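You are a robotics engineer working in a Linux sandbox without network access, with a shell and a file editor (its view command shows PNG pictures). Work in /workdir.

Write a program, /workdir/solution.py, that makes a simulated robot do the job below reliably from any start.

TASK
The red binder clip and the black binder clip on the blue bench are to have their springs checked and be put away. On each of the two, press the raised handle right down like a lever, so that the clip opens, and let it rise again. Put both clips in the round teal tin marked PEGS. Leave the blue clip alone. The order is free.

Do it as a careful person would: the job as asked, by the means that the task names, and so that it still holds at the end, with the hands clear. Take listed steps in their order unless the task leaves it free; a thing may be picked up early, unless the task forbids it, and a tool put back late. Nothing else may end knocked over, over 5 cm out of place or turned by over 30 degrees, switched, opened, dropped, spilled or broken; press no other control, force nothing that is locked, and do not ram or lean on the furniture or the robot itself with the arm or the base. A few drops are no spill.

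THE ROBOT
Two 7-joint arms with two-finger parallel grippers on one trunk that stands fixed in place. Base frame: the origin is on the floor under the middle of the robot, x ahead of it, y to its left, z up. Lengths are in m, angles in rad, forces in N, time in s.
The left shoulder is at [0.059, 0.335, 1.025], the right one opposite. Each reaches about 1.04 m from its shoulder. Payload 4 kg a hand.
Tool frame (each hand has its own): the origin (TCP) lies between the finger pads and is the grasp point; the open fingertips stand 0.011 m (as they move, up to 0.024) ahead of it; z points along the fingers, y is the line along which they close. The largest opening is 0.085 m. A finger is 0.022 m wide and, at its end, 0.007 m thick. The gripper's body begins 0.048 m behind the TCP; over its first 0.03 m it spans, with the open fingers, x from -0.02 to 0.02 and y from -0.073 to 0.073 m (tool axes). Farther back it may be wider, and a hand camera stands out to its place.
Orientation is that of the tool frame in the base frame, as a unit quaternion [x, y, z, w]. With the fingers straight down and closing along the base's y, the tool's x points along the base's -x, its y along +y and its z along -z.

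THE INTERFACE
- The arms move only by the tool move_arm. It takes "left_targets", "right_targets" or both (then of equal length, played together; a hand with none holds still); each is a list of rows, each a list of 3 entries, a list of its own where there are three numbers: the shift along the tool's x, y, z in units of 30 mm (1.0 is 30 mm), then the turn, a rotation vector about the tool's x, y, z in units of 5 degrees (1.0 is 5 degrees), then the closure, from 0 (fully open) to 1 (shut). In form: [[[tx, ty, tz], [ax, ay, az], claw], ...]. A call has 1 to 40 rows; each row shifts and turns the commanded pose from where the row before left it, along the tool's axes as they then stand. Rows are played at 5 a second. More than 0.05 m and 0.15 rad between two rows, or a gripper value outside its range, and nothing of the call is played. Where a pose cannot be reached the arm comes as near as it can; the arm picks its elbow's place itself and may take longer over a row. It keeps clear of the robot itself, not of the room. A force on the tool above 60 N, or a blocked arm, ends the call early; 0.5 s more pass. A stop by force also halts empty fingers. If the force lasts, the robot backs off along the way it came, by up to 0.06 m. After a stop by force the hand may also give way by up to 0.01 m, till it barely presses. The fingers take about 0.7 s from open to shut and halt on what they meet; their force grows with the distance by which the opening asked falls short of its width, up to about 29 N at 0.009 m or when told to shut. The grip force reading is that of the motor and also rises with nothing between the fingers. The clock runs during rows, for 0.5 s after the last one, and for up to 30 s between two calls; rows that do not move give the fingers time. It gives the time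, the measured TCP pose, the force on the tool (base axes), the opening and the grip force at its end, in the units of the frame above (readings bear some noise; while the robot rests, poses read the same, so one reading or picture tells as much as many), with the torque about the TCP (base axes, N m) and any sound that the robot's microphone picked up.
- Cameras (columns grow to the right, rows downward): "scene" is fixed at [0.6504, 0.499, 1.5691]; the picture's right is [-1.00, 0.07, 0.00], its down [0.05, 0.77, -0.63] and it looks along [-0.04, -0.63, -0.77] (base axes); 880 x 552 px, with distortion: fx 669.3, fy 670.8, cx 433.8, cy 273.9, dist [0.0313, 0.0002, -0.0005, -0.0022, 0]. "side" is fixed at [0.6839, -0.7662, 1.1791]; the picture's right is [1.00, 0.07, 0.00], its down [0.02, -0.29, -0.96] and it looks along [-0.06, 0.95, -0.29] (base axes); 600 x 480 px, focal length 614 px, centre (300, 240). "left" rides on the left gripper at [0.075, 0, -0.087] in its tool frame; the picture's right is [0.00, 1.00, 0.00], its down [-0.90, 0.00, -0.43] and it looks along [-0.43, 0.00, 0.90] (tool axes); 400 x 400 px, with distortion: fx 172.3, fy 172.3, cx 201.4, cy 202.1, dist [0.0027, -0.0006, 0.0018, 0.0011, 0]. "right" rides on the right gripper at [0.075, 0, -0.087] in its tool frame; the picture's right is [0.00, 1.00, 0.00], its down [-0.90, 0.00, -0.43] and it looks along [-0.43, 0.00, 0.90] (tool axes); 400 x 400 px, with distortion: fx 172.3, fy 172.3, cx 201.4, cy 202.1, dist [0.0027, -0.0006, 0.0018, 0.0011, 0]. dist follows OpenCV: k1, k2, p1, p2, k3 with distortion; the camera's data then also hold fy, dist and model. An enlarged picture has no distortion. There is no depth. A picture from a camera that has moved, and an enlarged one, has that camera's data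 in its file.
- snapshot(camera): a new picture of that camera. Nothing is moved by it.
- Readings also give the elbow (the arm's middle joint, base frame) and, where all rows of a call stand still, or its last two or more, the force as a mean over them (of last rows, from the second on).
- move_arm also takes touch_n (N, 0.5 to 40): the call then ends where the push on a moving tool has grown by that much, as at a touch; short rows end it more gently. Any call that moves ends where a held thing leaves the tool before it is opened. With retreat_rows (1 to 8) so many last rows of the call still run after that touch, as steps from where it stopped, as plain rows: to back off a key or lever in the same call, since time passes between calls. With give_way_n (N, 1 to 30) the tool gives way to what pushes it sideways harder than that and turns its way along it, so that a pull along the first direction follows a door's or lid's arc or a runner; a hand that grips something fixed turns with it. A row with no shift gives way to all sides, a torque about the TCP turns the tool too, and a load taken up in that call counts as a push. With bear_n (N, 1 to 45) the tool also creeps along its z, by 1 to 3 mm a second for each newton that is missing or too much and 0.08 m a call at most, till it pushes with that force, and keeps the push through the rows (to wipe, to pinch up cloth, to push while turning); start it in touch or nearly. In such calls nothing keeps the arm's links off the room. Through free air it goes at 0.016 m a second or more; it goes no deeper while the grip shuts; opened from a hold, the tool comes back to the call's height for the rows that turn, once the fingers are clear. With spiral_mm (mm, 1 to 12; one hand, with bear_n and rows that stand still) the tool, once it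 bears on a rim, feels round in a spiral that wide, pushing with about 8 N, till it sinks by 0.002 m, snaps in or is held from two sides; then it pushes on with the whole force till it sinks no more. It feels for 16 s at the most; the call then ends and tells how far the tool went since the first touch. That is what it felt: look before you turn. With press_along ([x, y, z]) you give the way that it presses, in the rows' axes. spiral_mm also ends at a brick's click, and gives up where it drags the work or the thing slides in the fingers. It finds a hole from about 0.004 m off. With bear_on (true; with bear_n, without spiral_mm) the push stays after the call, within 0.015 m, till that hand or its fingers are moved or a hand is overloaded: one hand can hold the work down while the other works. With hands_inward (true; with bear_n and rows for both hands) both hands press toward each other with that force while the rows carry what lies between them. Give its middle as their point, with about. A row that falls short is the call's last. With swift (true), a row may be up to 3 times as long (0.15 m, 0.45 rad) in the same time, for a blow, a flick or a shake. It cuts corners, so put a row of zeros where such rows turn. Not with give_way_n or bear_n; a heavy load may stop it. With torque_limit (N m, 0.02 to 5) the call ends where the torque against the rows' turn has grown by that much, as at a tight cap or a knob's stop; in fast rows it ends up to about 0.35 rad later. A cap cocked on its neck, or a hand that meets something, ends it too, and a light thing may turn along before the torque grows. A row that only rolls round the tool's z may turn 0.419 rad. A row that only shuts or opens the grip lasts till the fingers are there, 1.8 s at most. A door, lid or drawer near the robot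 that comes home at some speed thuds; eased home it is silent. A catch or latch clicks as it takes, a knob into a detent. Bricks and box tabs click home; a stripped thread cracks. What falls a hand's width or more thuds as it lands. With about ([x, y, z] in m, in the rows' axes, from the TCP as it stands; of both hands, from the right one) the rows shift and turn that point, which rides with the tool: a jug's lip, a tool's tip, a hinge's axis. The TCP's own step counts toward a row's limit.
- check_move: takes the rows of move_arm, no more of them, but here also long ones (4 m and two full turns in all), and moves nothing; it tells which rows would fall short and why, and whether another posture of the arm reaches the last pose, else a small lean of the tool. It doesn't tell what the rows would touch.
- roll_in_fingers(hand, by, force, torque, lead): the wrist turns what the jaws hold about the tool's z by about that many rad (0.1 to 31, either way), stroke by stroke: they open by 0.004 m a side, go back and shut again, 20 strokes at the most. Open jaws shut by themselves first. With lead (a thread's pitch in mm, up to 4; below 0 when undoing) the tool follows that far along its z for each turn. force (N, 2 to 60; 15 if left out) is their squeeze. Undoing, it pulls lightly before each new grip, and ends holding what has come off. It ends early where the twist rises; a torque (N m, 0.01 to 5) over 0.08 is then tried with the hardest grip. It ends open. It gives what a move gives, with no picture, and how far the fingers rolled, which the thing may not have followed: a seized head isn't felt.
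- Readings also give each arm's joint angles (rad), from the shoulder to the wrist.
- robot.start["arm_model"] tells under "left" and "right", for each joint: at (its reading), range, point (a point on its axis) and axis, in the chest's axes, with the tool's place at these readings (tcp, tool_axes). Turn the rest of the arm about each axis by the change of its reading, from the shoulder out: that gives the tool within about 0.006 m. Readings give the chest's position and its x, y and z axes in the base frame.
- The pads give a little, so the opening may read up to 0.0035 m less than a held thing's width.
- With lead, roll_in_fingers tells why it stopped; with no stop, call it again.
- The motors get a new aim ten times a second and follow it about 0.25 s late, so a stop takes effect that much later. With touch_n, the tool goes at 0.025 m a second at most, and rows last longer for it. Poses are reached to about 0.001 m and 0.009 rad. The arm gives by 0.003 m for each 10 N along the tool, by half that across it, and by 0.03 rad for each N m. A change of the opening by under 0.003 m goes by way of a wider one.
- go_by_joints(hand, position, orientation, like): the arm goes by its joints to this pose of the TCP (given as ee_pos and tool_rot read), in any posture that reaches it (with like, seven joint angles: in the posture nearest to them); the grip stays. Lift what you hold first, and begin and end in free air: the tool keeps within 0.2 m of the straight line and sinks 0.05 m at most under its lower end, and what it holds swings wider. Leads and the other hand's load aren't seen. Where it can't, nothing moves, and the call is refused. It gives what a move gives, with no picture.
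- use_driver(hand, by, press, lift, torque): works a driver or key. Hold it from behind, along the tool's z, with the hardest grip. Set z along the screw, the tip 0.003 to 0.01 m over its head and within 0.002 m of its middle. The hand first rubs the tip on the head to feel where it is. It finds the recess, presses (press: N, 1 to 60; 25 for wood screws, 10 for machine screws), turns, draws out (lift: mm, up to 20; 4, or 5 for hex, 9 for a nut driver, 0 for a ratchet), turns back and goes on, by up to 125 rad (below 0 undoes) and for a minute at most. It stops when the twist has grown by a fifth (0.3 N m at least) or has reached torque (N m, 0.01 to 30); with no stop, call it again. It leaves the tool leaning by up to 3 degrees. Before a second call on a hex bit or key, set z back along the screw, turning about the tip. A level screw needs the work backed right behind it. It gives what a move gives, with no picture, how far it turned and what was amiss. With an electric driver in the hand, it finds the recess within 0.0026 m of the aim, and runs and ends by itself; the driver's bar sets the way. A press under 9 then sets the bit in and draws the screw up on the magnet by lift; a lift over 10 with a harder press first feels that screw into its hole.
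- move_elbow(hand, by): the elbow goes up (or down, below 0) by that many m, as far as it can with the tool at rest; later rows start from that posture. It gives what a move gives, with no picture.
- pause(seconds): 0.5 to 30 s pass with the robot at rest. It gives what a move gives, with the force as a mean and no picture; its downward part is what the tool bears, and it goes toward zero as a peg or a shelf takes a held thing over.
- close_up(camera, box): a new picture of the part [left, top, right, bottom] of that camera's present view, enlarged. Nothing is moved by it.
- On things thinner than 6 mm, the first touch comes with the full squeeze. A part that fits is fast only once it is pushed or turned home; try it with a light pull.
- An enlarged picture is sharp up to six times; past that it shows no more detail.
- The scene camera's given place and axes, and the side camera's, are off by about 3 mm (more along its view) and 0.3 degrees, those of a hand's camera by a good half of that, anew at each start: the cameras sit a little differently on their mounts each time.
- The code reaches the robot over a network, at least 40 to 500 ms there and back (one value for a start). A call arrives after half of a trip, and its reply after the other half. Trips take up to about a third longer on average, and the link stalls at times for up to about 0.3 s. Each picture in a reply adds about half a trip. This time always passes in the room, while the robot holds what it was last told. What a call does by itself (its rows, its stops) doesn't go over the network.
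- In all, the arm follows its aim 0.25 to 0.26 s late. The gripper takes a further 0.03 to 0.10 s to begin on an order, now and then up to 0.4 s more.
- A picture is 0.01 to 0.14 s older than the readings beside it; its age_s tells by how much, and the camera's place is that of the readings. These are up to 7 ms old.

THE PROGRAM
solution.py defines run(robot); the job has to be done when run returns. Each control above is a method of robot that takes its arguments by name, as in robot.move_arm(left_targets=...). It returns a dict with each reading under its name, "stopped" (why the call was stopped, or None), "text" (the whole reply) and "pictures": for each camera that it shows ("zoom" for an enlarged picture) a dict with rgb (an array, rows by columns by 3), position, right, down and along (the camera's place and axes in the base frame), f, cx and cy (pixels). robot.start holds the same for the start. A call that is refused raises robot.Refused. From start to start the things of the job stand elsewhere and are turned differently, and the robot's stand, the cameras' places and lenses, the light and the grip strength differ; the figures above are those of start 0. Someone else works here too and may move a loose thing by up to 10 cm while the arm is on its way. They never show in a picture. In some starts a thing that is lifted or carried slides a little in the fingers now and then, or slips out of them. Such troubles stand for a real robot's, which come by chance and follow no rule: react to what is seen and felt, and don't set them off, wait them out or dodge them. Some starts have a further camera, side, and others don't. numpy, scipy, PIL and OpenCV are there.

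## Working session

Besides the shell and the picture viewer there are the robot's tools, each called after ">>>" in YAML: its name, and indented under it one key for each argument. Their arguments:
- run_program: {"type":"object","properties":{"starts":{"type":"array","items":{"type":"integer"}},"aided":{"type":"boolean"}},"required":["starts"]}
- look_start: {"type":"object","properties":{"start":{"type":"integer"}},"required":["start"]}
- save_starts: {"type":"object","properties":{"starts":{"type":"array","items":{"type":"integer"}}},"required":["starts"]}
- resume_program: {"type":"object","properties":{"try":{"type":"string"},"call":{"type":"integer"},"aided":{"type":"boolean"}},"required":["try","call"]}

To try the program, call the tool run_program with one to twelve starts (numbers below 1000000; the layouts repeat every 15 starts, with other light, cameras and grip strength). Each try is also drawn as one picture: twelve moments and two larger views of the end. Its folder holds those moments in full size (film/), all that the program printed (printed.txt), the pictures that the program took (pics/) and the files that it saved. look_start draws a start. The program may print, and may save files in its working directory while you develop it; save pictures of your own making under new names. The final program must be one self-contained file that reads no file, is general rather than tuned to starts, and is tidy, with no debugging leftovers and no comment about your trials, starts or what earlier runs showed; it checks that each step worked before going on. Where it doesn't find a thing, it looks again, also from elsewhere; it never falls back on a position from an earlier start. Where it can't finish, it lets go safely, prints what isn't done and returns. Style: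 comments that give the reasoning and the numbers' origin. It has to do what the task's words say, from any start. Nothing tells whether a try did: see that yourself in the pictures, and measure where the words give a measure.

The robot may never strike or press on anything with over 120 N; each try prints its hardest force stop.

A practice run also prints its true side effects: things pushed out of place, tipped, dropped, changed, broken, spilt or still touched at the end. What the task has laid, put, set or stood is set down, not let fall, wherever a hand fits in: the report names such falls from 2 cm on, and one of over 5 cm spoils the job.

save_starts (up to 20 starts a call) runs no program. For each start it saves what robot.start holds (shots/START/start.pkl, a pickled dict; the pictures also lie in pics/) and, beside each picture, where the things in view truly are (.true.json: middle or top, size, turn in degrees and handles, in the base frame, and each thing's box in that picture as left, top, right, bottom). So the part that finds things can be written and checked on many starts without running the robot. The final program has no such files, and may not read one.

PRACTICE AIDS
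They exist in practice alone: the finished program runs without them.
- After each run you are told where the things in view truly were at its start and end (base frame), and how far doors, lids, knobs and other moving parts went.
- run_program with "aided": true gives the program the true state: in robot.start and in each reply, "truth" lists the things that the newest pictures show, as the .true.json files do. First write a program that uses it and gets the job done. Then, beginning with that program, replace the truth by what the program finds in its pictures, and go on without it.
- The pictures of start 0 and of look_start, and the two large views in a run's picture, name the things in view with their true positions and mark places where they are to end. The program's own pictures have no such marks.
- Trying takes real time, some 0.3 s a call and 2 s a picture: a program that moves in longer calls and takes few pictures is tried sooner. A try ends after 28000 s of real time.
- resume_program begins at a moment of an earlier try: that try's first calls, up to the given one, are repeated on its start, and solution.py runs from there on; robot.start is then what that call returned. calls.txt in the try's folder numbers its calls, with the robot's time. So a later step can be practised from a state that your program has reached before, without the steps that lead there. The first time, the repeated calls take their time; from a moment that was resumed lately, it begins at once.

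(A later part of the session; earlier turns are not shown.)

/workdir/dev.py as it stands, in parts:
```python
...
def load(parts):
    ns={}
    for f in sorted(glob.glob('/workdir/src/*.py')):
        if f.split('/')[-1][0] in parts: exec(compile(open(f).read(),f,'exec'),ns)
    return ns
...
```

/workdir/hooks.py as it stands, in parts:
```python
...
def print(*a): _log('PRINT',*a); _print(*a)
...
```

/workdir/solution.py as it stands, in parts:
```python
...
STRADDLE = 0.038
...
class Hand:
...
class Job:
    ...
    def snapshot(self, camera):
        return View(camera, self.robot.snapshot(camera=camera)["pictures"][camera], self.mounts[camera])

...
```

>>> run_program:
  starts: [100,101,102,103,104,105,106,107]

```text
start 100: the program ran to its end; ended at 291 s after 146 calls; force stops 0; side effects: none; picture: runs/022_start100/film.png
truly, at the start (base frame, m): red binder clip handle middle [0.773, 0.163, 0.772], turned to -0.0 degrees (shut 0.0, open 32.0); black binder clip handle middle [0.74, -0.103, 0.772], turned to -0.0 degrees (shut 0.0, open 32.0); binder clip middle [0.779, 0.154, 0.772], turned -151.0 degrees; peg tin middle [0.916, 0.096, 0.786], turned 156.0 degrees; binder clip middle [0.733, -0.096, 0.772], turned 41.0 degrees; blue binder clip handle middle [0.644, -0.001, 0.772], turned to -0.0 degrees (shut 0.0, open 32.0); binder clip middle [0.654, -0.001, 0.772], turned -90.0 degrees; black fabric weight middle [0.662, 0.34, 0.766], turned -85.0 degrees; ribbon roll middle [0.712, 0.278, 0.774], turned -90.0 degrees; floral fabric piece middle [0.761, -0.424, 0.773]; lid middle [0.84, 0.242, 0.923], turned -115.0 degrees; nozzle cap middle [0.815, 0.3, 0.898], turned -112.0 degrees
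truly, at the end (base frame, m): red binder clip handle middle [0.889, 0.103, 0.778], turned to -0.0 degrees (shut 0.0, open 32.0); black binder clip handle middle [0.942, 0.088, 0.778], turned to -0.0 degrees (shut 0.0, open 32.0); binder clip middle [0.892, 0.102, 0.768], turned 164.0 degrees; peg tin middle [0.916, 0.096, 0.786], turned 156.0 degrees; binder clip middle [0.94, 0.089, 0.768], turned -16.0 degrees; lining roll middle [0.635, 0.537, 0.895], turned 50.0 degrees; black fabric weight middle [0.662, 0.34, 0.766], turned -85.0 degrees; pin tin lid middle [0.776, 0.369, 0.867], turned to -0.0 degrees (shut 0.0, open 120.0); ribbon roll middle [0.712, 0.278, 0.774], turned -90.0 degrees; nozzle cap middle [0.815, 0.3, 0.898], turned -112.0 degrees; lining roll middle [0.612, 0.603, 0.915], turned -20.0 degrees; glue nozzle middle [0.815, 0.3, 0.886], turned -112.0 degrees; lid middle [0.84, 0.242, 0.923], turned -115.0 degrees; pin tin middle [0.78, 0.368, 0.814], turned -105.0 degrees; spare glue bottle middle [0.815, 0.3, 0.818], turned -112.0 degrees; floral fabric piece middle [0.761, -0.424, 0.773]
truly, parts that move: red binder clip handle turns from 0 (shut) to 32 (open) degrees: -0 at the start, -0 to 32 on the way, -0 at the end; black binder clip handle turns from 0 (shut) to 32 (open) degrees: -0 at the start, -0 to 32 on the way, -0 at the end; blue binder clip handle turns from 0 (shut) to 32 (open) degrees: -0 at the start, -0 to -0 on the way, -0 at the end; pin tin lid turns from 0 (shut) to 120 (open) degrees: -0 at the start, -0 to -0 on the way, -0 at the end
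The hand was held up on its way.
The black clip: spring checked, in the tin.
The red clip: spring checked, in the tin.

start 101: the program ran to its end; ended at 840 s after 427 calls; force stops 0; side effects: none; picture: runs/022_start101/film.png
truly, at the start (base frame, m): red binder clip handle middle [0.711, 0.25, 0.772], turned to -0.0 degrees (shut 0.0, open 32.0); black binder clip handle middle [0.734, -0.091, 0.772], turned to -0.0 degrees (shut 0.0, open 32.0); binder clip middle [0.721, 0.249, 0.772], turned -96.0 degrees; peg tin middle [0.815, 0.024, 0.786], turned -78.0 degrees; binder clip middle [0.724, -0.09, 0.772], turned 87.0 degrees; black fabric weight middle [0.662, 0.39, 0.766], turned -85.0 degrees; ribbon roll middle [0.712, 0.328, 0.774], turned -90.0 degrees; pin tin lid middle [0.776, 0.419, 0.867], turned to -0.0 degrees (shut 0.0, open 120.0); nozzle cap middle [0.815, 0.35, 0.898], turned -112.0 degrees; lining roll middle [0.635, 0.587, 0.895], turned 50.0 degrees; glue nozzle middle [0.815, 0.35, 0.886], turned -112.0 degrees; lid middle [0.84, 0.292, 0.923], turned -115.0 degrees; pin tin middle [0.78, 0.418, 0.814], turned -105.0 degrees; spare glue bottle middle [0.815, 0.35, 0.818], turned -112.0 degrees; lining roll middle [0.612, 0.653, 0.915], turned -20.0 degrees; stiffener bottle middle [0.84, 0.292, 0.844], turned -115.0 degrees
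truly, at the end (base frame, m): red binder clip handle middle [0.722, 0.207, 0.774], turned to -0.0 degrees (shut 0.0, open 32.0); black binder clip handle middle [0.838, 0.034, 0.778], turned to -0.0 degrees (shut 0.0, open 32.0); binder clip middle [0.723, 0.205, 0.764], turned 119.0 degrees; peg tin middle [0.815, 0.024, 0.786], turned -78.0 degrees; binder clip middle [0.835, 0.032, 0.768], turned 25.0 degrees; black fabric weight middle [0.662, 0.39, 0.766], turned -85.0 degrees; ribbon roll middle [0.712, 0.328, 0.774], turned -90.0 degrees; pin tin lid middle [0.776, 0.419, 0.867], turned to -0.0 degrees (shut 0.0, open 120.0); lining roll middle [0.635, 0.587, 0.895], turned 50.0 degrees; nozzle cap middle [0.815, 0.35, 0.898], turned -112.0 degrees; glue nozzle middle [0.815, 0.35, 0.886], turned -112.0 degrees; lid middle [0.84, 0.292, 0.923], turned -115.0 degrees; floral fabric piece middle [0.761, -0.373, 0.773]; pin tin middle [0.78, 0.418, 0.814], turned -105.0 degrees; lining roll middle [0.612, 0.653, 0.915], turned -20.0 degrees; spare glue bottle middle [0.815, 0.35, 0.818], turned -112.0 degrees
truly, parts that move: red binder clip handle turns from 0 (shut) to 32 (open) degrees: -0 at the start, -0 to 32 on the way, -0 at the end; black binder clip handle turns from 0 (shut) to 32 (open) degrees: -0 at the start, -0 to 32 on the way, -0 at the end; pin tin lid turns from 0 (shut) to 120 (open) degrees: -0 at the start, -0 to -0 on the way, -0 at the end; blue binder clip handle turns from 0 (shut) to 32 (open) degrees: -0 at the start, -0 to -0 on the way, -0 at the end
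The grip on the red clip missed.
The hand was held up on its way.
The hand was held up on its way.
The hand was held up on its way.
The hand was held up on its way.
The hand was held up on its way.
The hand was held up on its way.
The hand was held up on its way.
The hand was held up on its way.
The hand was held up on its way.
The hand was held up on its way.
The hand was held up on its way.
The hand was held up on its way.
The hand was held up on its way.
The black clip: spring checked, in the tin.
The red clip: spring checked, NOT seen in the tin.

start 102: the program ran to its end; ended at 323 s after 153 calls; force stops 0; side effects: none; picture: runs/022_start102/film.png
truly, at the start (base frame, m): red binder clip handle middle [0.897, 0.071, 0.772], turned to -0.0 degrees (shut 0.0, open 32.0); black binder clip handle middle [0.904, -0.155, 0.772], turned to -0.0 degrees (shut 0.0, open 32.0); binder clip middle [0.898, 0.061, 0.772], turned -174.0 degrees; peg tin middle [0.951, -0.045, 0.786], turned -84.0 degrees; binder clip middle [0.894, -0.158, 0.772], turned 103.0 degrees; blue binder clip handle middle [0.694, -0.051, 0.772], turned to -0.0 degrees (shut 0.0, open 32.0); binder clip middle [0.704, -0.051, 0.772], turned -90.0 degrees; black fabric weight middle [0.712, 0.29, 0.766], turned -85.0 degrees; ribbon roll middle [0.762, 0.228, 0.774], turned -90.0 degrees
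truly, at the end (base frame, m): red binder clip handle middle [0.941, -0.048, 0.778], turned to -0.0 degrees (shut 0.0, open 32.0); black binder clip handle middle [0.981, -0.035, 0.778], turned to -0.0 degrees (shut 0.0, open 32.0); binder clip middle [0.944, -0.048, 0.768], turned -163.0 degrees; peg tin middle [0.951, -0.045, 0.786], turned -84.0 degrees; binder clip middle [0.984, -0.034, 0.768], turned -160.0 degrees; lining roll middle [0.685, 0.487, 0.895], turned 50.0 degrees; lining roll middle [0.662, 0.553, 0.915], turned -20.0 degrees; black fabric weight middle [0.712, 0.29, 0.766], turned -85.0 degrees; pin tin lid middle [0.826, 0.319, 0.867], turned to -0.0 degrees (shut 0.0, open 120.0); ribbon roll middle [0.762, 0.228, 0.774], turned -90.0 degrees; nozzle cap middle [0.865, 0.25, 0.898], turned -112.0 degrees; pin tin middle [0.83, 0.318, 0.814], turned -105.0 degrees; glue nozzle middle [0.865, 0.25, 0.886], turned -112.0 degrees; blue binder clip handle middle [0.694, -0.051, 0.772], turned to -0.0 degrees (shut 0.0, open 32.0); binder clip middle [0.704, -0.051, 0.772], turned -90.0 degrees; lid middle [0.89, 0.192, 0.923], turned -115.0 degrees
truly, parts that move: red binder clip handle turns from 0 (shut) to 32 (open) degrees: -0 at the start, -0 to 32 on the way, -0 at the end; black binder clip handle turns from 0 (shut) to 32 (open) degrees: -0 at the start, -0 to 32 on the way, -0 at the end; blue binder clip handle turns from 0 (shut) to 32 (open) degrees: -0 at the start, -0 to -0 on the way, -0 at the end; pin tin lid turns from 0 (shut) to 120 (open) degrees: -0 at the start, -0 to -0 on the way, -0 at the end
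The black clip: spring checked, in the tin.
The red clip: spring checked, in the tin.

start 103: the program ran to its end; ended at 279 s after 142 calls; force stops 0; side effects: none; picture: runs/022_start103/film.png
truly, at the start (base frame, m): red binder clip handle middle [0.689, -0.027, 0.772], turned to -0.0 degrees (shut 0.0, open 32.0); black binder clip handle middle [0.694, -0.192, 0.772], turned to -0.0 degrees (shut 0.0, open 32.0); binder clip middle [0.681, -0.021, 0.772], turned 54.0 degrees; peg tin middle [0.85, -0.138, 0.786], turned 96.0 degrees; binder clip middle [0.704, -0.195, 0.772], turned -112.0 degrees; blue binder clip handle middle [0.594, -0.051, 0.772], turned to -0.0 degrees (shut 0.0, open 32.0); binder clip middle [0.604, -0.051, 0.772], turned -90.0 degrees; lid middle [0.79, 0.192, 0.923], turned -115.0 degrees; nozzle cap middle [0.765, 0.25, 0.898], turned -112.0 degrees; floral fabric piece middle [0.711, -0.474, 0.773]; ribbon roll middle [0.662, 0.228, 0.774], turned -90.0 degrees; glue nozzle middle [0.765, 0.25, 0.886], turned -112.0 degrees; black fabric weight middle [0.612, 0.29, 0.766], turned -85.0 degrees; pin tin lid middle [0.726, 0.319, 0.867], turned to -0.0 degrees (shut 0.0, open 120.0)
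truly, at the end (base frame, m): red binder clip handle middle [0.82, -0.145, 0.778], turned to -0.0 degrees (shut 0.0, open 32.0); black binder clip handle middle [0.872, -0.132, 0.778], turned to -0.0 degrees (shut 0.0, open 32.0); binder clip middle [0.823, -0.144, 0.768], turned -166.0 degrees; peg tin middle [0.85, -0.138, 0.786], turned 96.0 degrees; binder clip middle [0.869, -0.133, 0.768], turned 15.0 degrees; lining roll middle [0.585, 0.487, 0.895], turned 50.0 degrees; pin tin lid middle [0.726, 0.319, 0.867], turned to -0.0 degrees (shut 0.0, open 120.0); lining roll middle [0.562, 0.553, 0.915], turned -20.0 degrees; black fabric weight middle [0.612, 0.29, 0.766], turned -85.0 degrees; nozzle cap middle [0.765, 0.25, 0.898], turned -112.0 degrees; glue nozzle middle [0.765, 0.25, 0.886], turned -112.0 degrees; ribbon roll middle [0.662, 0.228, 0.774], turned -90.0 degrees; pin tin middle [0.73, 0.318, 0.814], turned -105.0 degrees; lid middle [0.79, 0.192, 0.923], turned -115.0 degrees; spare glue bottle middle [0.765, 0.25, 0.818], turned -112.0 degrees; stiffener bottle middle [0.79, 0.192, 0.844], turned -115.0 degrees
truly, parts that move: red binder clip handle turns from 0 (shut) to 32 (open) degrees: -0 at the start, -0 to 32 on the way, -0 at the end; black binder clip handle turns from 0 (shut) to 32 (open) degrees: -0 at the start, -0 to 32 on the way, -0 at the end; blue binder clip handle turns from 0 (shut) to 32 (open) degrees: -0 at the start, -0 to -0 on the way, -0 at the end; pin tin lid turns from 0 (shut) to 120 (open) degrees: -0 at the start, -0 to -0 on the way, -0 at the end
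The black clip: spring checked, in the tin.
The red clip: spring checked, in the tin.

start 104: the program ran to its end; ended at 294 s after 146 calls; force stops 0; side effects: none; picture: runs/022_start104/film.png
truly, at the start (base frame, m): red binder clip handle middle [0.754, -0.001, 0.772], turned to -0.0 degrees (shut 0.0, open 32.0); black binder clip handle middle [0.755, -0.101, 0.772], turned to -0.0 degrees (shut 0.0, open 32.0); binder clip middle [0.755, 0.009, 0.772], turned -5.0 degrees; peg tin middle [0.954, -0.029, 0.786], turned 83.0 degrees; binder clip middle [0.765, -0.1, 0.772], turned -89.0 degrees; black fabric weight middle [0.712, 0.29, 0.766], turned -85.0 degrees; ribbon roll middle [0.762, 0.228, 0.774], turned -90.0 degrees; pin tin lid middle [0.826, 0.319, 0.867], turned to -0.0 degrees (shut 0.0, open 120.0); lining roll middle [0.685, 0.487, 0.895], turned 50.0 degrees; nozzle cap middle [0.865, 0.25, 0.898], turned -112.0 degrees; blue binder clip handle middle [0.694, -0.051, 0.772], turned to -0.0 degrees (shut 0.0, open 32.0); glue nozzle middle [0.865, 0.25, 0.886], turned -112.0 degrees; binder clip middle [0.704, -0.051, 0.772], turned -90.0 degrees; lid middle [0.89, 0.192, 0.923], turned -115.0 degrees; pin tin middle [0.83, 0.318, 0.814], turned -105.0 degrees; spare glue bottle middle [0.865, 0.25, 0.818], turned -112.0 degrees
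truly, at the end (base frame, m): red binder clip handle middle [0.959, -0.039, 0.778], turned to -0.0 degrees (shut 0.0, open 32.0); black binder clip handle middle [0.983, -0.019, 0.778], turned to -0.0 degrees (shut 0.0, open 32.0); binder clip middle [0.961, -0.041, 0.768], turned 158.0 degrees; peg tin middle [0.954, -0.029, 0.786], turned 83.0 degrees; binder clip middle [0.986, -0.017, 0.768], turned -154.0 degrees; lining roll middle [0.685, 0.487, 0.895], turned 50.0 degrees; lining roll middle [0.662, 0.553, 0.915], turned -20.0 degrees; black fabric weight middle [0.712, 0.29, 0.766], turned -85.0 degrees; pin tin lid middle [0.826, 0.319, 0.867], turned to -0.0 degrees (shut 0.0, open 120.0); ribbon roll middle [0.762, 0.228, 0.774], turned -90.0 degrees; nozzle cap middle [0.865, 0.25, 0.898], turned -112.0 degrees; pin tin middle [0.83, 0.318, 0.814], turned -105.0 degrees; glue nozzle middle [0.865, 0.25, 0.886], turned -112.0 degrees; blue binder clip handle middle [0.694, -0.051, 0.772], turned to -0.0 degrees (shut 0.0, open 32.0); binder clip middle [0.704, -0.051, 0.772], turned -90.0 degrees; lid middle [0.89, 0.192, 0.923], turned -115.0 degrees
truly, parts that move: red binder clip handle turns from 0 (shut) to 32 (open) degrees: -0 at the start, -0 to 32 on the way, -0 at the end; black binder clip handle turns from 0 (shut) to 32 (open) degrees: -0 at the start, -0 to 32 on the way, -0 at the end; pin tin lid turns from 0 (shut) to 120 (open) degrees: -0 at the start, -0 to -0 on the way, -0 at the end; blue binder clip handle turns from 0 (shut) to 32 (open) degrees: -0 at the start, -0 to -0 on the way, -0 at the end
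The black clip: spring checked, in the tin.
The red clip: spring checked, in the tin.

start 105: the program ran to its end; ended at 309 s after 149 calls; force stops 0; side effects: none; picture: runs/022_start105/film.png
truly, at the start (base frame, m): red binder clip handle middle [0.74, 0.174, 0.772], turned to -0.0 degrees (shut 0.0, open 32.0); black binder clip handle middle [0.65, -0.09, 0.772], turned to -0.0 degrees (shut 0.0, open 32.0); binder clip middle [0.735, 0.164, 0.772], turned 149.0 degrees; peg tin middle [0.841, -0.037, 0.786], turned 158.0 degrees; binder clip middle [0.657, -0.098, 0.772], turned -141.0 degrees; black fabric weight middle [0.612, 0.34, 0.766], turned -85.0 degrees; nozzle cap middle [0.765, 0.3, 0.898], turned -112.0 degrees; ribbon roll middle [0.662, 0.278, 0.774], turned -90.0 degrees; pin tin lid middle [0.726, 0.369, 0.867], turned to -0.0 degrees (shut 0.0, open 120.0); lid middle [0.79, 0.242, 0.923], turned -115.0 degrees; glue nozzle middle [0.765, 0.3, 0.886], turned -112.0 degrees; lining roll middle [0.585, 0.537, 0.895], turned 50.0 degrees; pin tin middle [0.73, 0.368, 0.814], turned -105.0 degrees; blue binder clip handle middle [0.594, -0.001, 0.772], turned to -0.0 degrees (shut 0.0, open 32.0); spare glue bottle middle [0.765, 0.3, 0.818], turned -112.0 degrees; binder clip middle [0.604, -0.001, 0.772], turned -90.0 degrees
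truly, at the end (base frame, m): red binder clip handle middle [0.815, -0.032, 0.778], turned to -0.0 degrees (shut 0.0, open 32.0); black binder clip handle middle [0.861, -0.026, 0.778], turned to -0.0 degrees (shut 0.0, open 32.0); binder clip middle [0.817, -0.033, 0.768], turned 153.0 degrees; peg tin middle [0.841, -0.037, 0.786], turned 158.0 degrees; binder clip middle [0.858, -0.027, 0.768], turned 23.0 degrees; lining roll middle [0.585, 0.537, 0.895], turned 50.0 degrees; pin tin lid middle [0.726, 0.369, 0.867], turned to -0.0 degrees (shut 0.0, open 120.0); black fabric weight middle [0.612, 0.34, 0.766], turned -85.0 degrees; nozzle cap middle [0.765, 0.3, 0.898], turned -112.0 degrees; ribbon roll middle [0.662, 0.278, 0.774], turned -90.0 degrees; glue nozzle middle [0.765, 0.3, 0.886], turned -112.0 degrees; lid middle [0.79, 0.242, 0.923], turned -115.0 degrees; pin tin middle [0.73, 0.368, 0.814], turned -105.0 degrees; lining roll middle [0.562, 0.603, 0.915], turned -20.0 degrees; spare glue bottle middle [0.765, 0.3, 0.818], turned -112.0 degrees; stiffener bottle middle [0.79, 0.242, 0.844], turned -115.0 degrees
truly, parts that move: red binder clip handle turns from 0 (shut) to 32 (open) degrees: -0 at the start, -0 to 32 on the way, -0 at the end; black binder clip handle turns from 0 (shut) to 32 (open) degrees: -0 at the start, -0 to 32 on the way, -0 at the end; pin tin lid turns from 0 (shut) to 120 (open) degrees: -0 at the start, -0 to -0 on the way, -0 at the end; blue binder clip handle turns from 0 (shut) to 32 (open) degrees: -0 at the start, -0 to -0 on the way, -0 at the end
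The black clip: spring checked, in the tin.
The red clip: spring checked, in the tin.

start 106: the program ran to its end; ended at 369 s after 147 calls; force stops 0; side effects: none; picture: runs/022_start106/film.png
truly, at the start (base frame, m): red binder clip handle middle [0.653, 0.127, 0.772], turned to -0.0 degrees (shut 0.0, open 32.0); black binder clip handle middle [0.67, -0.202, 0.772], turned to -0.0 degrees (shut 0.0, open 32.0); binder clip middle [0.643, 0.124, 0.772], turned 100.0 degrees; peg tin middle [0.914, 0.055, 0.786], turned -164.0 degrees; binder clip middle [0.662, -0.195, 0.772], turned 42.0 degrees; lining roll middle [0.562, 0.553, 0.915], turned -20.0 degrees; lining roll middle [0.585, 0.487, 0.895], turned 50.0 degrees; blue binder clip handle middle [0.594, -0.051, 0.772], turned to -0.0 degrees (shut 0.0, open 32.0); binder clip middle [0.604, -0.051, 0.772], turned -90.0 degrees; floral fabric piece middle [0.711, -0.474, 0.773]
truly, at the end (base frame, m): red binder clip handle middle [0.886, 0.063, 0.778], turned to -0.0 degrees (shut 0.0, open 32.0); black binder clip handle middle [0.941, 0.048, 0.778], turned to -0.0 degrees (shut 0.0, open 32.0); binder clip middle [0.889, 0.062, 0.768], turned 161.0 degrees; peg tin middle [0.914, 0.055, 0.786], turned -164.0 degrees; binder clip middle [0.938, 0.049, 0.768], turned -15.0 degrees; lining roll middle [0.585, 0.487, 0.895], turned 50.0 degrees; pin tin lid middle [0.726, 0.319, 0.867], turned to -0.0 degrees (shut 0.0, open 120.0); lining roll middle [0.562, 0.553, 0.915], turned -20.0 degrees; black fabric weight middle [0.612, 0.29, 0.766], turned -85.0 degrees; nozzle cap middle [0.765, 0.25, 0.898], turned -112.0 degrees; glue nozzle middle [0.765, 0.25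, 0.886], turned -112.0 degrees; ribbon roll middle [0.662, 0.228, 0.774], turned -90.0 degrees; pin tin middle [0.73, 0.318, 0.814], turned -105.0 degrees; lid middle [0.79, 0.192, 0.923], turned -115.0 degrees; spare glue bottle middle [0.765, 0.25, 0.818], turned -112.0 degrees; stiffener bottle middle [0.79, 0.192, 0.844], turned -115.0 degrees
truly, parts that move: red binder clip handle turns from 0 (shut) to 32 (open) degrees: -0 at the start, -0 to 32 on the way, -0 at the end; black binder clip handle turns from 0 (shut) to 32 (open) degrees: -0 at the start, -0 to 32 on the way, -0 at the end; blue binder clip handle turns from 0 (shut) to 32 (open) degrees: -0 at the start, -0 to -0 on the way, -0 at the end; pin tin lid turns from 0 (shut) to 120 (open) degrees: -0 at the start, -0 to -0 on the way, -0 at the end
The black clip: spring checked, in the tin.
The red clip: spring checked, in the tin.

start 107: the program ran to its end; ended at 310 s after 143 calls; force stops 0; side effects: none; picture: runs/022_start107/film.png
truly, at the start (base frame, m): red binder clip handle middle [0.83, 0.117, 0.772], turned to -0.0 degrees (shut 0.0, open 32.0); black binder clip handle middle [0.788, -0.069, 0.772], turned to -0.0 degrees (shut 0.0, open 32.0); binder clip middle [0.834, 0.127, 0.772], turned -24.0 degrees; peg tin middle [0.652, -0.109, 0.786], turned 91.0 degrees; binder clip middle [0.779, -0.074, 0.772], turned 116.0 degrees; nozzle cap middle [0.765, 0.3, 0.898], turned -112.0 degrees; lid middle [0.79, 0.242, 0.923], turned -115.0 degrees; ribbon roll middle [0.662, 0.278, 0.774], turned -90.0 degrees; black fabric weight middle [0.612, 0.34, 0.766], turned -85.0 degrees; pin tin lid middle [0.726, 0.369, 0.867], turned to -0.0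 degrees (shut 0.0, open 120.0); glue nozzle middle [0.765, 0.3, 0.886], turned -112.0 degrees; lining roll middle [0.585, 0.537, 0.895], turned 50.0 degrees; pin tin middle [0.73, 0.368, 0.814], turned -105.0 degrees; spare glue bottle middle [0.765, 0.3, 0.818], turned -112.0 degrees; stiffener bottle middle [0.79, 0.242, 0.844], turned -115.0 degrees; blue binder clip handle middle [0.594, -0.001, 0.772], turned to -0.0 degrees (shut 0.0, open 32.0)
truly, at the end (base frame, m): red binder clip handle middle [0.65, -0.137, 0.778], turned to -0.0 degrees (shut 0.0, open 32.0); black binder clip handle middle [0.673, -0.099, 0.778], turned to -0.0 degrees (shut 0.0, open 32.0); binder clip middle [0.647, -0.135, 0.768], turned -36.0 degrees; peg tin middle [0.652, -0.109, 0.786], turned 91.0 degrees; binder clip middle [0.671, -0.1, 0.768], turned 22.0 degrees; lining roll middle [0.585, 0.537, 0.895], turned 50.0 degrees; pin tin lid middle [0.726, 0.369, 0.867], turned to -0.0 degrees (shut 0.0, open 120.0); black fabric weight middle [0.612, 0.34, 0.766], turned -85.0 degrees; nozzle cap middle [0.765, 0.3, 0.898], turned -112.0 degrees; ribbon roll middle [0.662, 0.278, 0.774], turned -90.0 degrees; glue nozzle middle [0.765, 0.3, 0.886], turned -112.0 degrees; lid middle [0.79, 0.242, 0.923], turned -115.0 degrees; pin tin middle [0.73, 0.368, 0.814], turned -105.0 degrees; lining roll middle [0.562, 0.603, 0.915], turned -20.0 degrees; spare glue bottle middle [0.765, 0.3, 0.818], turned -112.0 degrees; stiffener bottle middle [0.79, 0.242, 0.844], turned -115.0 degrees
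truly, parts that move: red binder clip handle turns from 0 (shut) to 32 (open) degrees: -0 at the start, -0 to 32 on the way, -0 at the end; black binder clip handle turns from 0 (shut) to 32 (open) degrees: -0 at the start, -0 to 32 on the way, -0 at the end; pin tin lid turns from 0 (shut) to 120 (open) degrees: -0 at the start, -0 to -0 on the way, -0 at the end; blue binder clip handle turns from 0 (shut) to 32 (open) degrees: -0 at the start, -0 to -0 on the way, -0 at the end
The black clip: spring checked, in the tin.
The red clip: spring checked, in the tin.
```

```bash
cd /workdir && grep -n "" runs/022_start101/log.txt | sed -n '/lay (red/,$p' | cut -c1-230 | head -120
```

```text
73:>> lay (red dict)
74:   plan_laying () = (opt(1.1 left [0.7196 0.2630 0.7942 tw-99 ln-4,11]) lying(0.7200,0.2100,120)) 0.1s
75:     #101 l 17 [0.7257 0.2487 0.8602 tw-99 ln-4,11] w38.2 F1  
76:     #102 zoom 
77:   fit_clip () = (0.5873 standing(0.7172,0.2446,-94) 0.4859 0.0336) 1.1s
78:     #103 l 8 [0.7231 0.2616 0.8215 tw-94 ln-5,10] w38.2 F1 {'touch_n': 3} 
79:     #104 l 1 [0.7235 0.2580 0.8222 tw-94 ln-5,10] w38.2 F1 {'touch_n': 3} 
80:     #105 l 10 [0.7195 0.2637 0.7935 tw-94 ln-5,10] w38.2 F1 {'touch_n': 3} 
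81:   lower ([0.7205 0.2640 0.7942 tw-94 ln-5,10]) = -0.00076 0.0s
82:     #106 l 3 [0.7198 0.2639 0.7941 tw-94 ln-5,10] w21.2 F1  
83:     #107 l 3 [0.7218 0.2603 0.8144 tw-94 ln-5,10] w21.2 F0  
84:     #108 l 40 [0.7199 0.1932 0.8345 tw115 ln44,2] w21.2 F0  
85:     #109 l 2 [0.7204 0.1921 0.8257 tw121 ln45,2] w21.2 F1  
86:     #110 l 1 [0.7198 0.1912 0.8259 tw121 ln45,2] w21.2 F1 {'touch_n': 3} 
87:     #111 l 10 [0.7204 0.1923 0.7973 tw121 ln45,2] w21.2 F1 {'touch_n': 3} 
88:   lower ([0.7202 0.1917 0.7978 tw121 ln45,2] [-0. -0. -1.]) = -0.00045 0.0s
89:     #112 l 3 [0.7213 0.1925 0.7975 tw120 ln45,2] w33.9 F1  
90:     #113 l 13 [0.7342 0.1668 0.8511 tw121 ln45,2] w33.9 F1  
91:     #114 l 3 [0.7343 0.1668 0.8512 tw121 ln45,2] w38.1 F0  
92:   find_tin () = ([0.816 0.024] 0.5737) 0.1s
93:>> press (red opt(0.2 left [0.7309 0.1911 0.8110 tw30 ln-2,3]))
94:     #116 l 21 [0.7335 0.1871 0.8810 tw30 ln-2,4] w38.1 F1  
95:     #117 zoom 
96:   fit_clip () = (0.7004 lying(0.7200,0.2095,119) 0.5270 0.0359) 1.0s
97:     #118 l 3 [0.7337 0.1870 0.8807 tw30 ln-2,4] w0.0 F1  
98:     #119 l 8 [0.7312 0.1898 0.8439 tw29 ln-2,3] w0.0 F1 {'touch_n': 3} 
99:     #120 l 10 [0.7300 0.1912 0.8164 tw30 ln-2,4] w0.0 F1 {'touch_n': 3} 
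100:   lower ([0.7307 0.1905 0.8160 tw29 ln-2,3] [-0. -0. -1.]) = 0.00042 0.0s
101:     #121 l 10 [0.7313 0.1907 0.8087 tw29 ln-2,3] w0.0 F5 {'bear_n': 5} 
102:     #122 l 10 [0.7332 0.1873 0.7983 tw30 ln-1,3] w0.0 F25 {'bear_n': 26}  heard: thud
103:     #123 l 10 [0.7314 0.1905 0.8087 tw29 ln-2,4] w0.0 F5 {'bear_n': 5} 
104:     #124 l 6 [0.7307 0.1902 0.8201 tw30 ln-2,4] w0.0 F1  
105:     #125 l 5 [0.7329 0.1870 0.8814 tw30 ln-2,4] w0.0 F1  
106:     #126 l 3 [0.7328 0.1868 0.8813 tw29 ln-2,3] w37.9 F1  
107:   find_tin () = ([0.816 0.024] 0.5767) 0.1s
108:>> stow (red opt(0.5 left [0.7304 0.1911 0.8021 tw-61 ln0,0]))
109:     #128 l 14 [0.7302 0.1909 0.8736 tw-27 ln-1,1] w37.9 F1  
110:     #129 zoom 
111:   fit_clip () = (0.7215 lying(0.7183,0.2103,120) 0.5103 0.0294) 1.2s
112:     #130 l 9 [0.7301 0.1904 0.8736 tw-27 ln-1,1] w37.9 F1 {'touch_n': 3} 
113:     #131 l 15 [0.7214 0.2004 0.8595 tw-32 ln1,1] w37.9 F1 {'touch_n': 3} 
114:     #132 l 20 [0.7166 0.2108 0.8389 tw-35 ln2,0] w37.9 F0 {'touch_n': 3} 
115:     #133 l 15 [0.7137 0.2079 0.8341 tw-37 ln2,0] w37.9 F1 {'touch_n': 3} 
116:   lower ([0.7288 0.1920 0.8021 tw-60 ln0,0]) = 0.0320 0.0s
117:     #134 l 4 [0.7138 0.2079 0.8342 tw-37 ln3,0] w37.9 F1  
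118:PRINT The grip on the red clip missed.
119:   find_tin () = ([0.816 0.024] 0.5763) 0.1s
120:>> stow (red opt(0.8 left [0.7273 0.1945 0.8018 tw-60 ln5,-9]))
121:     #136 l 5 [0.7129 0.2085 0.8343 tw-37 ln3,-0] w37.9 F1  
122:PRINT The hand was held up on its way.
123:   find_tin () = ([0.816 0.024] 0.5799) 0.1s
124:>> survey ()
125:   calibrate () = 0.7617 5.2s
126:   find_tin () = ([0.816 0.024] 0.8160) 1.5s
127:     #175 zoom 
128:   fit_clip () = (0.6411 standing(0.6502,0.0432,-87) -0.1758 0.2034) 1.2s
129:     #181 zoom 
130:   fit_clip () = (0.6759 lying(0.7185,0.2115,118) 0.5384 0.0320) 1.0s
131:   find_tin () = ([0.816 0.024] 0.5923) 0.1s
132:>> stow (red opt(0.9 left [0.7270 0.1921 0.8004 tw-62 ln5,3]))
133:PRINT The hand was held up on its way.
134:   find_tin () = ([0.816 0.024] 0.5746) 0.1s
135:>> stow (red opt(0.9 left [0.7300 0.1937 0.8004 tw-62 ln-5,-3]))
136:PRINT The hand was held up on its way.
137:   find_tin () = ([0.816 0.024] 0.5776) 0.1s
138:>> survey ()
139:   calibrate () = 0.7617 5.1s
140:   find_tin () = ([0.814 0.026] 0.7943) 1.2s
141:     #225 zoom 
142:   fit_clip () = (0.6979 lying(0.7194,0.2098,119) 0.5310 0.0287) 1.2s
143:     #229 zoom 
144:   fit_clip () = (0.6086 standing(0.6497,0.0438,-92) -0.0690 0.2038) 1.0s
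145:   find_tin () = ([0.816 0.024] 0.5935) 0.1s
146:>> stow (red opt(1.2 left [0.7268 0.1929 0.8002 tw-62 ln10,-6]))
147:PRINT The hand was held up on its way.
148:   find_tin () = ([0.816 0.024] 0.5771) 0.1s
149:>> stow (red opt(1.2 left [0.7297 0.1944 0.8002 tw-61 ln-0,-12]))
150:PRINT The hand was held up on its way.
151:   find_tin () = ([0.816 0.024] 0.5793) 0.1s
152:>> survey ()
153:   calibrate () = 0.7613 5.9s
154:   find_tin () = ([0.816 0.026] 0.7967) 1.6s
155:     #273 zoom 
156:   fit_clip () = (0.6987 lying(0.7184,0.2108,119) 0.5377 0.0264) 1.0s
157:     #275 zoom 
158:   fit_clip () = (0.6599 standing(0.6487,0.0431,-91) -0.1852 0.2184) 1.1s
159:   find_tin () = ([0.816 0.024] 0.5776) 0.1s
160:>> stow (red opt(0.5 left [0.7288 0.1924 0.8011 tw-61 ln0,0]))
161:PRINT The hand was held up on its way.
162:   find_tin () = ([0.816 0.024] 0.5783) 0.1s
163:>> stow (red opt(0.8 left [0.7273 0.1949 0.8008 tw-61 ln5,-9]))
164:PRINT The hand was held up on its way.
165:   find_tin () = ([0.816 0.024] 0.5773) 0.1s
166:   find_tin () = ([0.816 0.024] 0.5793) 0.1s
167:>> survey ()
168:   calibrate () = 0.7623 6.1s
169:   find_tin () = ([0.816 0.026] 0.8145) 1.3s
170:     #319 zoom 
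171:   fit_clip () = (0.6435 standing(0.6488,0.0430,-91) -0.1691 0.2097) 0.8s
172:     #325 zoom 
173:   fit_clip () = (0.6771 lying(0.7184,0.2112,118) 0.5352 0.0335) 0.8s
174:   find_tin () = ([0.816 0.024] 0.5927) 0.1s
175:>> stow (red opt(0.9 left [0.7271 0.1918 0.8010 tw-62 ln5,3]))
176:PRINT The hand was held up on its way.
177:   find_tin () = ([0.816 0.024] 0.5783) 0.1s
178:>> stow (red opt(0.9 left [0.7300 0.1934 0.8010 tw-62 ln-5,-3]))
179:PRINT The hand was held up on its way.
180:   find_tin () = ([0.816 0.024] 0.5793) 0.1s
181:>> survey ()
182:   calibrate () = 0.7620 5.1s
183:   find_tin () = ([0.814 0.026] 0.7896) 1.2s
184:     #371 zoom 
185:   fit_clip () = (0.5902 standing(0.6497,0.0438,-92) -0.0609 0.2087) 0.9s
186:     #374 zoom 
187:   fit_clip () = (0.6129 standing(0.6495,0.0446,-88) -0.1252 0.2559) 0.8s
188:     #376 zoom 
189:   fit_clip () = (0.6952 lying(0.7192,0.2100,119) 0.5360 0.0281) 0.8s
190:   find_tin () = ([0.816 0.024] 0.5764) 0.1s
191:>> stow (red opt(1.2 left [0.7267 0.1931 0.8005 tw-62 ln10,-6]))
192:     #378 l 17 [0.7089 0.2043 0.8907 tw-43 ln10,-5] w37.9 F1  
```

```bash
cd /workdir && grep -B8 -A4 "held up" runs/022_start100/log.txt | cut -c1-260
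```

```text
     #72 r 10 [0.6710 -0.1120 0.7985 tw-60 ln4,2] w0.0 F27 {'bear_n': 26}  heard: thud
     #73 r 10 [0.6707 -0.1119 0.8089 tw-60 ln4,2] w0.0 F6 {'bear_n': 5} 
     #74 r 6 [0.6693 -0.1125 0.8207 tw-60 ln4,2] w0.0 F1  
     #75 r 4 [0.6656 -0.1135 0.8794 tw-60 ln3,2] w0.0 F1  
     #76 r 3 [0.6656 -0.1135 0.8796 tw-60 ln3,2] w38.0 F0  
   find_tin () = ([0.916 0.096] 0.6987) 0.1s
>> stow (black opt(1.3 left [0.6624 -0.1162 0.7990 tw30 ln26,15]))
     #79 l 14 [0.6215 -0.1139 0.8639 tw28 ln24,15] w37.9 F1  
PRINT The hand was held up on its way.
   find_tin () = ([0.916 0.096] 0.7007) 0.1s
>> stow (black opt(1.5 left [0.6647 -0.1149 0.8002 tw30 ln17,10]))
     #81 l 2 [0.6435 -0.1254 0.8651 tw30 ln17,10] w37.9 F1  
     #82 zoom 
```

```bash
cd /workdir && sed -n '108,142p' runs/022_start101/calls.txt | cut -c1-420; head -5 runs/022_start101/calls.txt | cut -c1-400
```

```text
108 232.8 s move_arm
109 233.8 s move_arm
110 234.6 s move_arm
111 237.3 s move_arm
112 238.7 s move_arm
113 241.9 s move_arm
114 243.4 s move_arm
115 243.5 s snapshot
116 249.6 s move_arm
117 249.7 s close_up
118 252.3 s move_arm
119 254.6 s move_arm
120 257.2 s move_arm
121 259.9 s move_arm
122 262.5 s move_arm
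123 265.1 s move_arm
124 267.0 s move_arm
125 268.7 s move_arm
126 270.4 s move_arm
127 270.5 s snapshot
128 274.6 s move_arm
129 274.7 s close_up
130 276.8 s move_arm
131 280.5 s move_arm
132 285.1 s move_arm
133 288.8 s move_arm
134 289.6 s move_arm
135 289.7 s snapshot
136 291.2 s move_arm
137 291.3 s snapshot
138 293.9 s move_arm
139 294.0 s snapshot
140 296.9 s move_arm
141 297.1 s snapshot
142 300.5 s move_arm
1 4.2 s go_by_joints
2 8.4 s move_arm
3 11.2 s go_by_joints
4 15.4 s move_arm
5 15.7 s snapshot
```

```bash
cd /workdir && python3 - <<'EOF'
import pickle,numpy as np
s=pickle.load(open('shots/0/start.pkl','rb'))
print(s.keys())
for side in ('left','right'):
    m=s['arm_model'][side]
    print(side, type(m))
    print(m)
EOF
```

```text
dict_keys(['stopped', 'text', 'time', 'left_ee_pos', 'left_tool_rot', 'left_wrist_force', 'left_ft_torque', 'left_gripper_width', 'left_grasp_force', 'left_joint angles', 'left_elbow', 'right_ee_pos', 'right_tool_rot', 'right_wrist_force', 'right_ft_torque', 'right_gripper_width', 'right_grasp_force', 'right_joint angles', 'right_elbow', 'chest position', 'chest axes', 'pictures', 'arm_model'])
left <class 'dict'>
{'at': [-0.1864, 0.27768, -0.76707, 1.50936, 0.19338, 1.43257, 2.55359], 'range': [[-3.05433, 3.05433], [-2.19911, 2.19911], [-3.05433, 3.05433], [0.03491, 2.53073], [-3.05433, 3.05433], [-2.04204, 2.04204], [-3.05433, 3.05433]], 'point': [[0.06, 0.33, -0.1284], [0.059, 0.3353, 0.0], [0.1145, 0.3522, 0.2023], [0.1679, 0.3576, 0.4058], [0.3363, 0.2378, 0.3783], [0.4235, 0.1794, 0.3637], [0.4234, 0.1793, 0.1962]], 'axis': [[0.0, 0.0, -1.0], [-0.1853, 0.9827, 0.0], [0.2694, 0.0508, 0.9617], [0.5224, 0.8312, -0.1903], [0.824, -0.5495, -0.1379], [0.5548, 0.832, 0.0], [-0.0001, 0.0, -1.0]], 'slides': [False, False, False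, False, False, False, False], 'tcp': [0.4234, 0.1793, 0.0542], 'tool_axes': [[-1.0, 0.0001, 0.0001], [0.0001, 1.0, 0.0], [-0.0001, 0.0, -1.0]]}
right <class 'dict'>
{'at': [-0.40893, 0.30334, -1.05243, 1.4556, 0.26267, 1.5317, 2.50804], 'range': [[-3.05433, 3.05433], [-2.19911, 2.19911], [-3.05433, 3.05433], [0.03491, 2.53073], [-3.05433, 3.05433], [-2.04204, 2.04204], [-3.05433, 3.05433]], 'point': [[0.06, -0.33, -0.1284], [0.0579, -0.3349, 0.0], [0.113, -0.3658, 0.2008], [0.1671, -0.3858, 0.4032], [0.3314, -0.2575, 0.3971], [0.4166, -0.1947, 0.3931], [0.4167, -0.1944, 0.2256]], 'axis': [[0.0, 0.0, 1.0], [0.3976, 0.9175, 0.0], [-0.2741, 0.1188, -0.9543], [-0.5636, 0.7842, 0.2595], [-0.8056, -0.5913, 0.0374], [-0.5917, 0.8061, 0.0001], [-0.0013, -0.001, 1.0]], 'slides': [False, False, False, False, False, False, False], 'tcp': [0.4169, -0.1943, 0.0836], 'tool_axes': [[-1.0, 0.0004, -0.0013], [0.0004, 1.0, 0.001], [0.0013, 0.001, -1.0]]}
```

```bash
cd /workdir && cp solution.py sol_022.py && cat src/*.py > solution.py && cat >> solution.py <<'EOF'


def run(robot):
    s=robot.start
    print(s['text'][:1500])
    for side in ('left','right'): print(side, s.get(side+'_joint angles'), s.get(side+'_elbow'))
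    class R:
        start=dict(robot.start,pictures={s:robot.snapshot(camera=s)['pictures'][s] for s in ('left',)})
        move_arm=staticmethod(robot.move_arm)
    h=Hand(R,'left'); h.opening=STRADDLE
    print(robot.check_move(left_targets=[[[0,0,0],[0,0,7],0.5]])['text'][:900])
    print(robot.check_move(left_targets=[[[0,0,0],[0,0,-7],0.5]])['text'][:900])
EOF
```

```text
(no output)
```

>>> resume_program:
  try: "022_start101"
  call: 128

```text
start 101: the program ran to its end; ended at 275 s after 3 calls; force stops 0; side effects: none; picture: runs/023_start101/film.png
truly, at the start (base frame, m): red binder clip handle middle [0.711, 0.25, 0.772], turned to -0.0 degrees (shut 0.0, open 32.0); black binder clip handle middle [0.734, -0.091, 0.772], turned to -0.0 degrees (shut 0.0, open 32.0); binder clip middle [0.721, 0.249, 0.772], turned -96.0 degrees; peg tin middle [0.815, 0.024, 0.786], turned -78.0 degrees; binder clip middle [0.724, -0.09, 0.772], turned 87.0 degrees; black fabric weight middle [0.662, 0.39, 0.766], turned -85.0 degrees; ribbon roll middle [0.712, 0.328, 0.774], turned -90.0 degrees; pin tin lid middle [0.776, 0.419, 0.867], turned to -0.0 degrees (shut 0.0, open 120.0); nozzle cap middle [0.815, 0.35, 0.898], turned -112.0 degrees; lining roll middle [0.635, 0.587, 0.895], turned 50.0 degrees; glue nozzle middle [0.815, 0.35, 0.886], turned -112.0 degrees; lid middle [0.84, 0.292, 0.923], turned -115.0 degrees; pin tin middle [0.78, 0.418, 0.814], turned -105.0 degrees; spare glue bottle middle [0.815, 0.35, 0.818], turned -112.0 degrees; lining roll middle [0.612, 0.653, 0.915], turned -20.0 degrees; stiffener bottle middle [0.84, 0.292, 0.844], turned -115.0 degrees
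truly, at the end (base frame, m): red binder clip handle middle [0.722, 0.208, 0.774], turned to -0.0 degrees (shut 0.0, open 32.0); black binder clip handle middle [0.838, 0.034, 0.778], turned to -0.0 degrees (shut 0.0, open 32.0); binder clip middle [0.724, 0.205, 0.764], turned 118.0 degrees; peg tin middle [0.815, 0.024, 0.786], turned -78.0 degrees; binder clip middle [0.835, 0.033, 0.768], turned 24.0 degrees; stiffener bottle middle [0.84, 0.292, 0.844], turned -115.0 degrees; lid middle [0.84, 0.292, 0.923], turned -115.0 degrees; ribbon roll middle [0.712, 0.328, 0.774], turned -90.0 degrees; glue nozzle middle [0.815, 0.35, 0.886], turned -112.0 degrees; nozzle cap middle [0.815, 0.35, 0.898], turned -112.0 degrees; binder clip middle [0.654, 0.05, 0.772], turned -90.0 degrees; spare glue bottle middle [0.815, 0.35, 0.818], turned -112.0 degrees; blue binder clip handle middle [0.644, 0.049, 0.772], turned to -0.0 degrees (shut 0.0, open 32.0); pin tin lid middle [0.776, 0.419, 0.867], turned to -0.0 degrees (shut 0.0, open 120.0); black fabric weight middle [0.662, 0.39, 0.766], turned -85.0 degrees; pin tin middle [0.78, 0.418, 0.814], turned -105.0 degrees
truly, parts that move: red binder clip handle turns from 0 (shut) to 32 (open) degrees: -0 at the start, -0 to 32 on the way, -0 at the end; black binder clip handle turns from 0 (shut) to 32 (open) degrees: -0 at the start, -0 to 32 on the way, -0 at the end; pin tin lid turns from 0 (shut) to 120 (open) degrees: -0 at the start, -0 to -0 on the way, -0 at the end; blue binder clip handle turns from 0 (shut) to 32 (open) degrees: -0 at the start, -0 to -0 on the way, -0 at the end
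time: 274.1
left_ee_pos: [0.7309, 0.1908, 0.8715]
left_tool_rot: [0.864, -0.504, 0.0, -0.001]
left_wrist_force: [1.3, -0.6, -0.3]
left_ft_torque: [0.03, 0.03, -0.02]
left_gripper_width: 0.038
left_grasp_force: 0.1
left_joint angles: [0.307, 1.098, 0.396, 0.614, -0.351, 1.47, 0.974]
left_elbow: [0.4197, 0.2209, 1.2182]
right_ee_pos: [0.4983, -0.2983, 1.0285]
right_tool_rot: [1.0, -0.003, 0.001, -0.001]
right_wrist_force: [1.4, -0.3, -0.2]
right_ft_torque: [-0.02, 0.03, 0.02]
right_gripper_width: 0.038
right_grasp_force: 0.0
right_joint angles: [0.557, 0.37, 0.703, 1.534, -0.246, 1.325, 0.168]
right_elbow: [0.1938, -0.253, 1.4169]
left joints allow a turn about the tool's z of: [2.269, -4.189]
chest position: [0.0, 0.0, 1.025]
chest axes: [[1.0, 0.0, 0.0], [0.0, 1.0, 0.0], [0.0, 0.0, 1.0]]
left [0.307, 1.098, 0.396, 0.614, -0.351, 1.47, 0.974] [0.4197, 0.2209, 1.2182]
right [0.557, 0.37, 0.703, 1.534, -0.246, 1.325, 0.168] [0.1938, -0.253, 1.4169]
every row is in reach
every row is in reach
```

View /workdir/runs/022_start101/film.png

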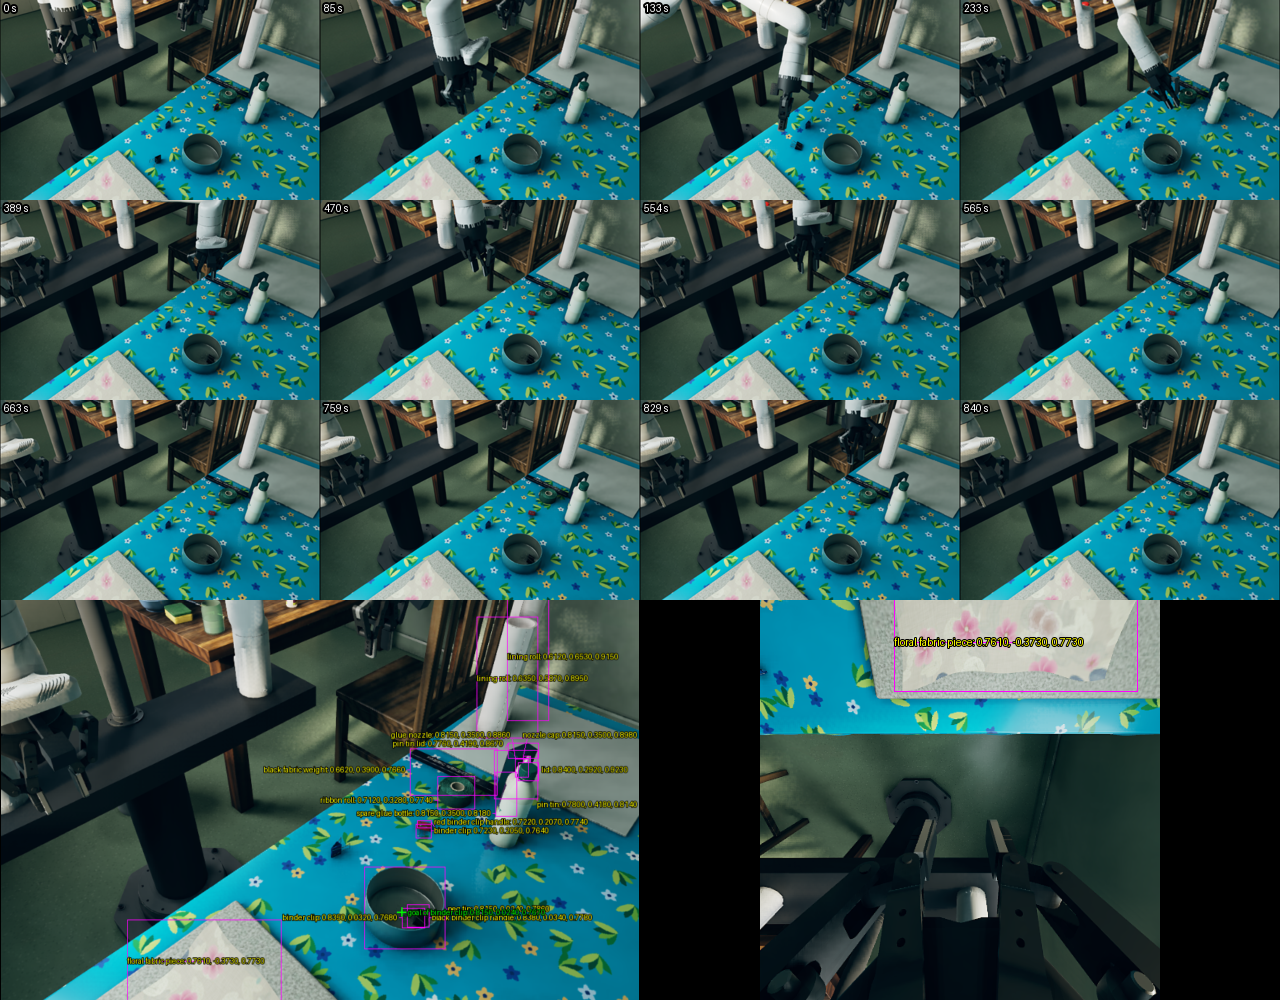

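```bash
cd /workdir && ls runs/022_start101/film runs/022_start101/pics/*scene.png | tr '\n' ' ' | cut -c1-2500; sed -n '192,260p' runs/022_start101/log.txt | cut -c1-200
```

```text
runs/022_start101/pics/000_scene.png runs/022_start101/pics/007_scene.png runs/022_start101/pics/061_scene.png runs/022_start101/pics/081_scene.png runs/022_start101/pics/099_scene.png runs/022_start101/pics/111_scene.png runs/022_start101/pics/119_scene.png runs/022_start101/pics/123_scene.png runs/022_start101/pics/140_scene.png runs/022_start101/pics/153_scene.png runs/022_start101/pics/162_scene.png runs/022_start101/pics/164_scene.png runs/022_start101/pics/166_scene.png runs/022_start101/pics/212_scene.png runs/022_start101/pics/215_scene.png runs/022_start101/pics/217_scene.png runs/022_start101/pics/219_scene.png runs/022_start101/pics/263_scene.png runs/022_start101/pics/266_scene.png runs/022_start101/pics/268_scene.png runs/022_start101/pics/270_scene.png runs/022_start101/pics/311_scene.png runs/022_start101/pics/313_scene.png runs/022_start101/pics/315_scene.png runs/022_start101/pics/316_scene.png runs/022_start101/pics/318_scene.png runs/022_start101/pics/363_scene.png runs/022_start101/pics/366_scene.png runs/022_start101/pics/368_scene.png runs/022_start101/pics/370_scene.png runs/022_start101/pics/416_scene.png runs/022_start101/pics/418_scene.png runs/022_start101/pics/420_scene.png runs/022_start101/pics/422_scene.png runs/022_start101/pics/462_scene.png runs/022_start101/pics/464_scene.png runs/022_start101/pics/466_scene.png  runs/022_start101/film: 00_0s.png 01_85s.png 02_133s.png 03_233s.png 04_389s.png 05_470s.png 06_554s.png 07_565s.png 08_663s.png 09_759s.png 10_829s.png 11_840s.png 
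     #378 l 17 [0.7089 0.2043 0.8907 tw-43 ln10,-5] w37.9 F1  
PRINT The hand was held up on its way.
   find_tin () = ([0.816 0.024] 0.5766) 0.1s
>> stow (red opt(1.2 left [0.7295 0.1947 0.8005 tw-61 ln-0,-12]))
     #380 l 5 [0.7091 0.2046 0.8909 tw-43 ln10,-5] w37.9 F0  
PRINT The hand was held up on its way.
   find_tin () = ([0.816 0.024] 0.5752) 0.1s
>> survey ()
   calibrate () = 0.7607 4.8s
   find_tin () = ([0.816 0.026] 0.8064) 1.4s
     #419 zoom 
   fit_clip () = (0.6623 standing(0.6491,0.0435,-90) -0.1864 0.2217) 1.2s
     #421 zoom 
   fit_clip () = (0.7033 lying(0.7190,0.2107,119) 0.5294 0.0227) 0.9s
   find_tin () = ([0.816 0.024] 0.5772) 0.1s
>> stow (red opt(0.5 left [0.7292 0.1922 0.8004 tw-61 ln0,0]))
PRINT The hand was held up on its way.
   find_tin () = ([0.816 0.024] 0.5708) 0.1s
>> stow (red opt(0.8 left [0.7278 0.1948 0.8001 tw-61 ln5,-9]))
PRINT The hand was held up on its way.
   find_tin () = ([0.816 0.024] 0.5693) 0.1s
PRINT The black clip: spring checked, in the tin.
PRINT The red clip: spring checked, NOT seen in the tin.
```

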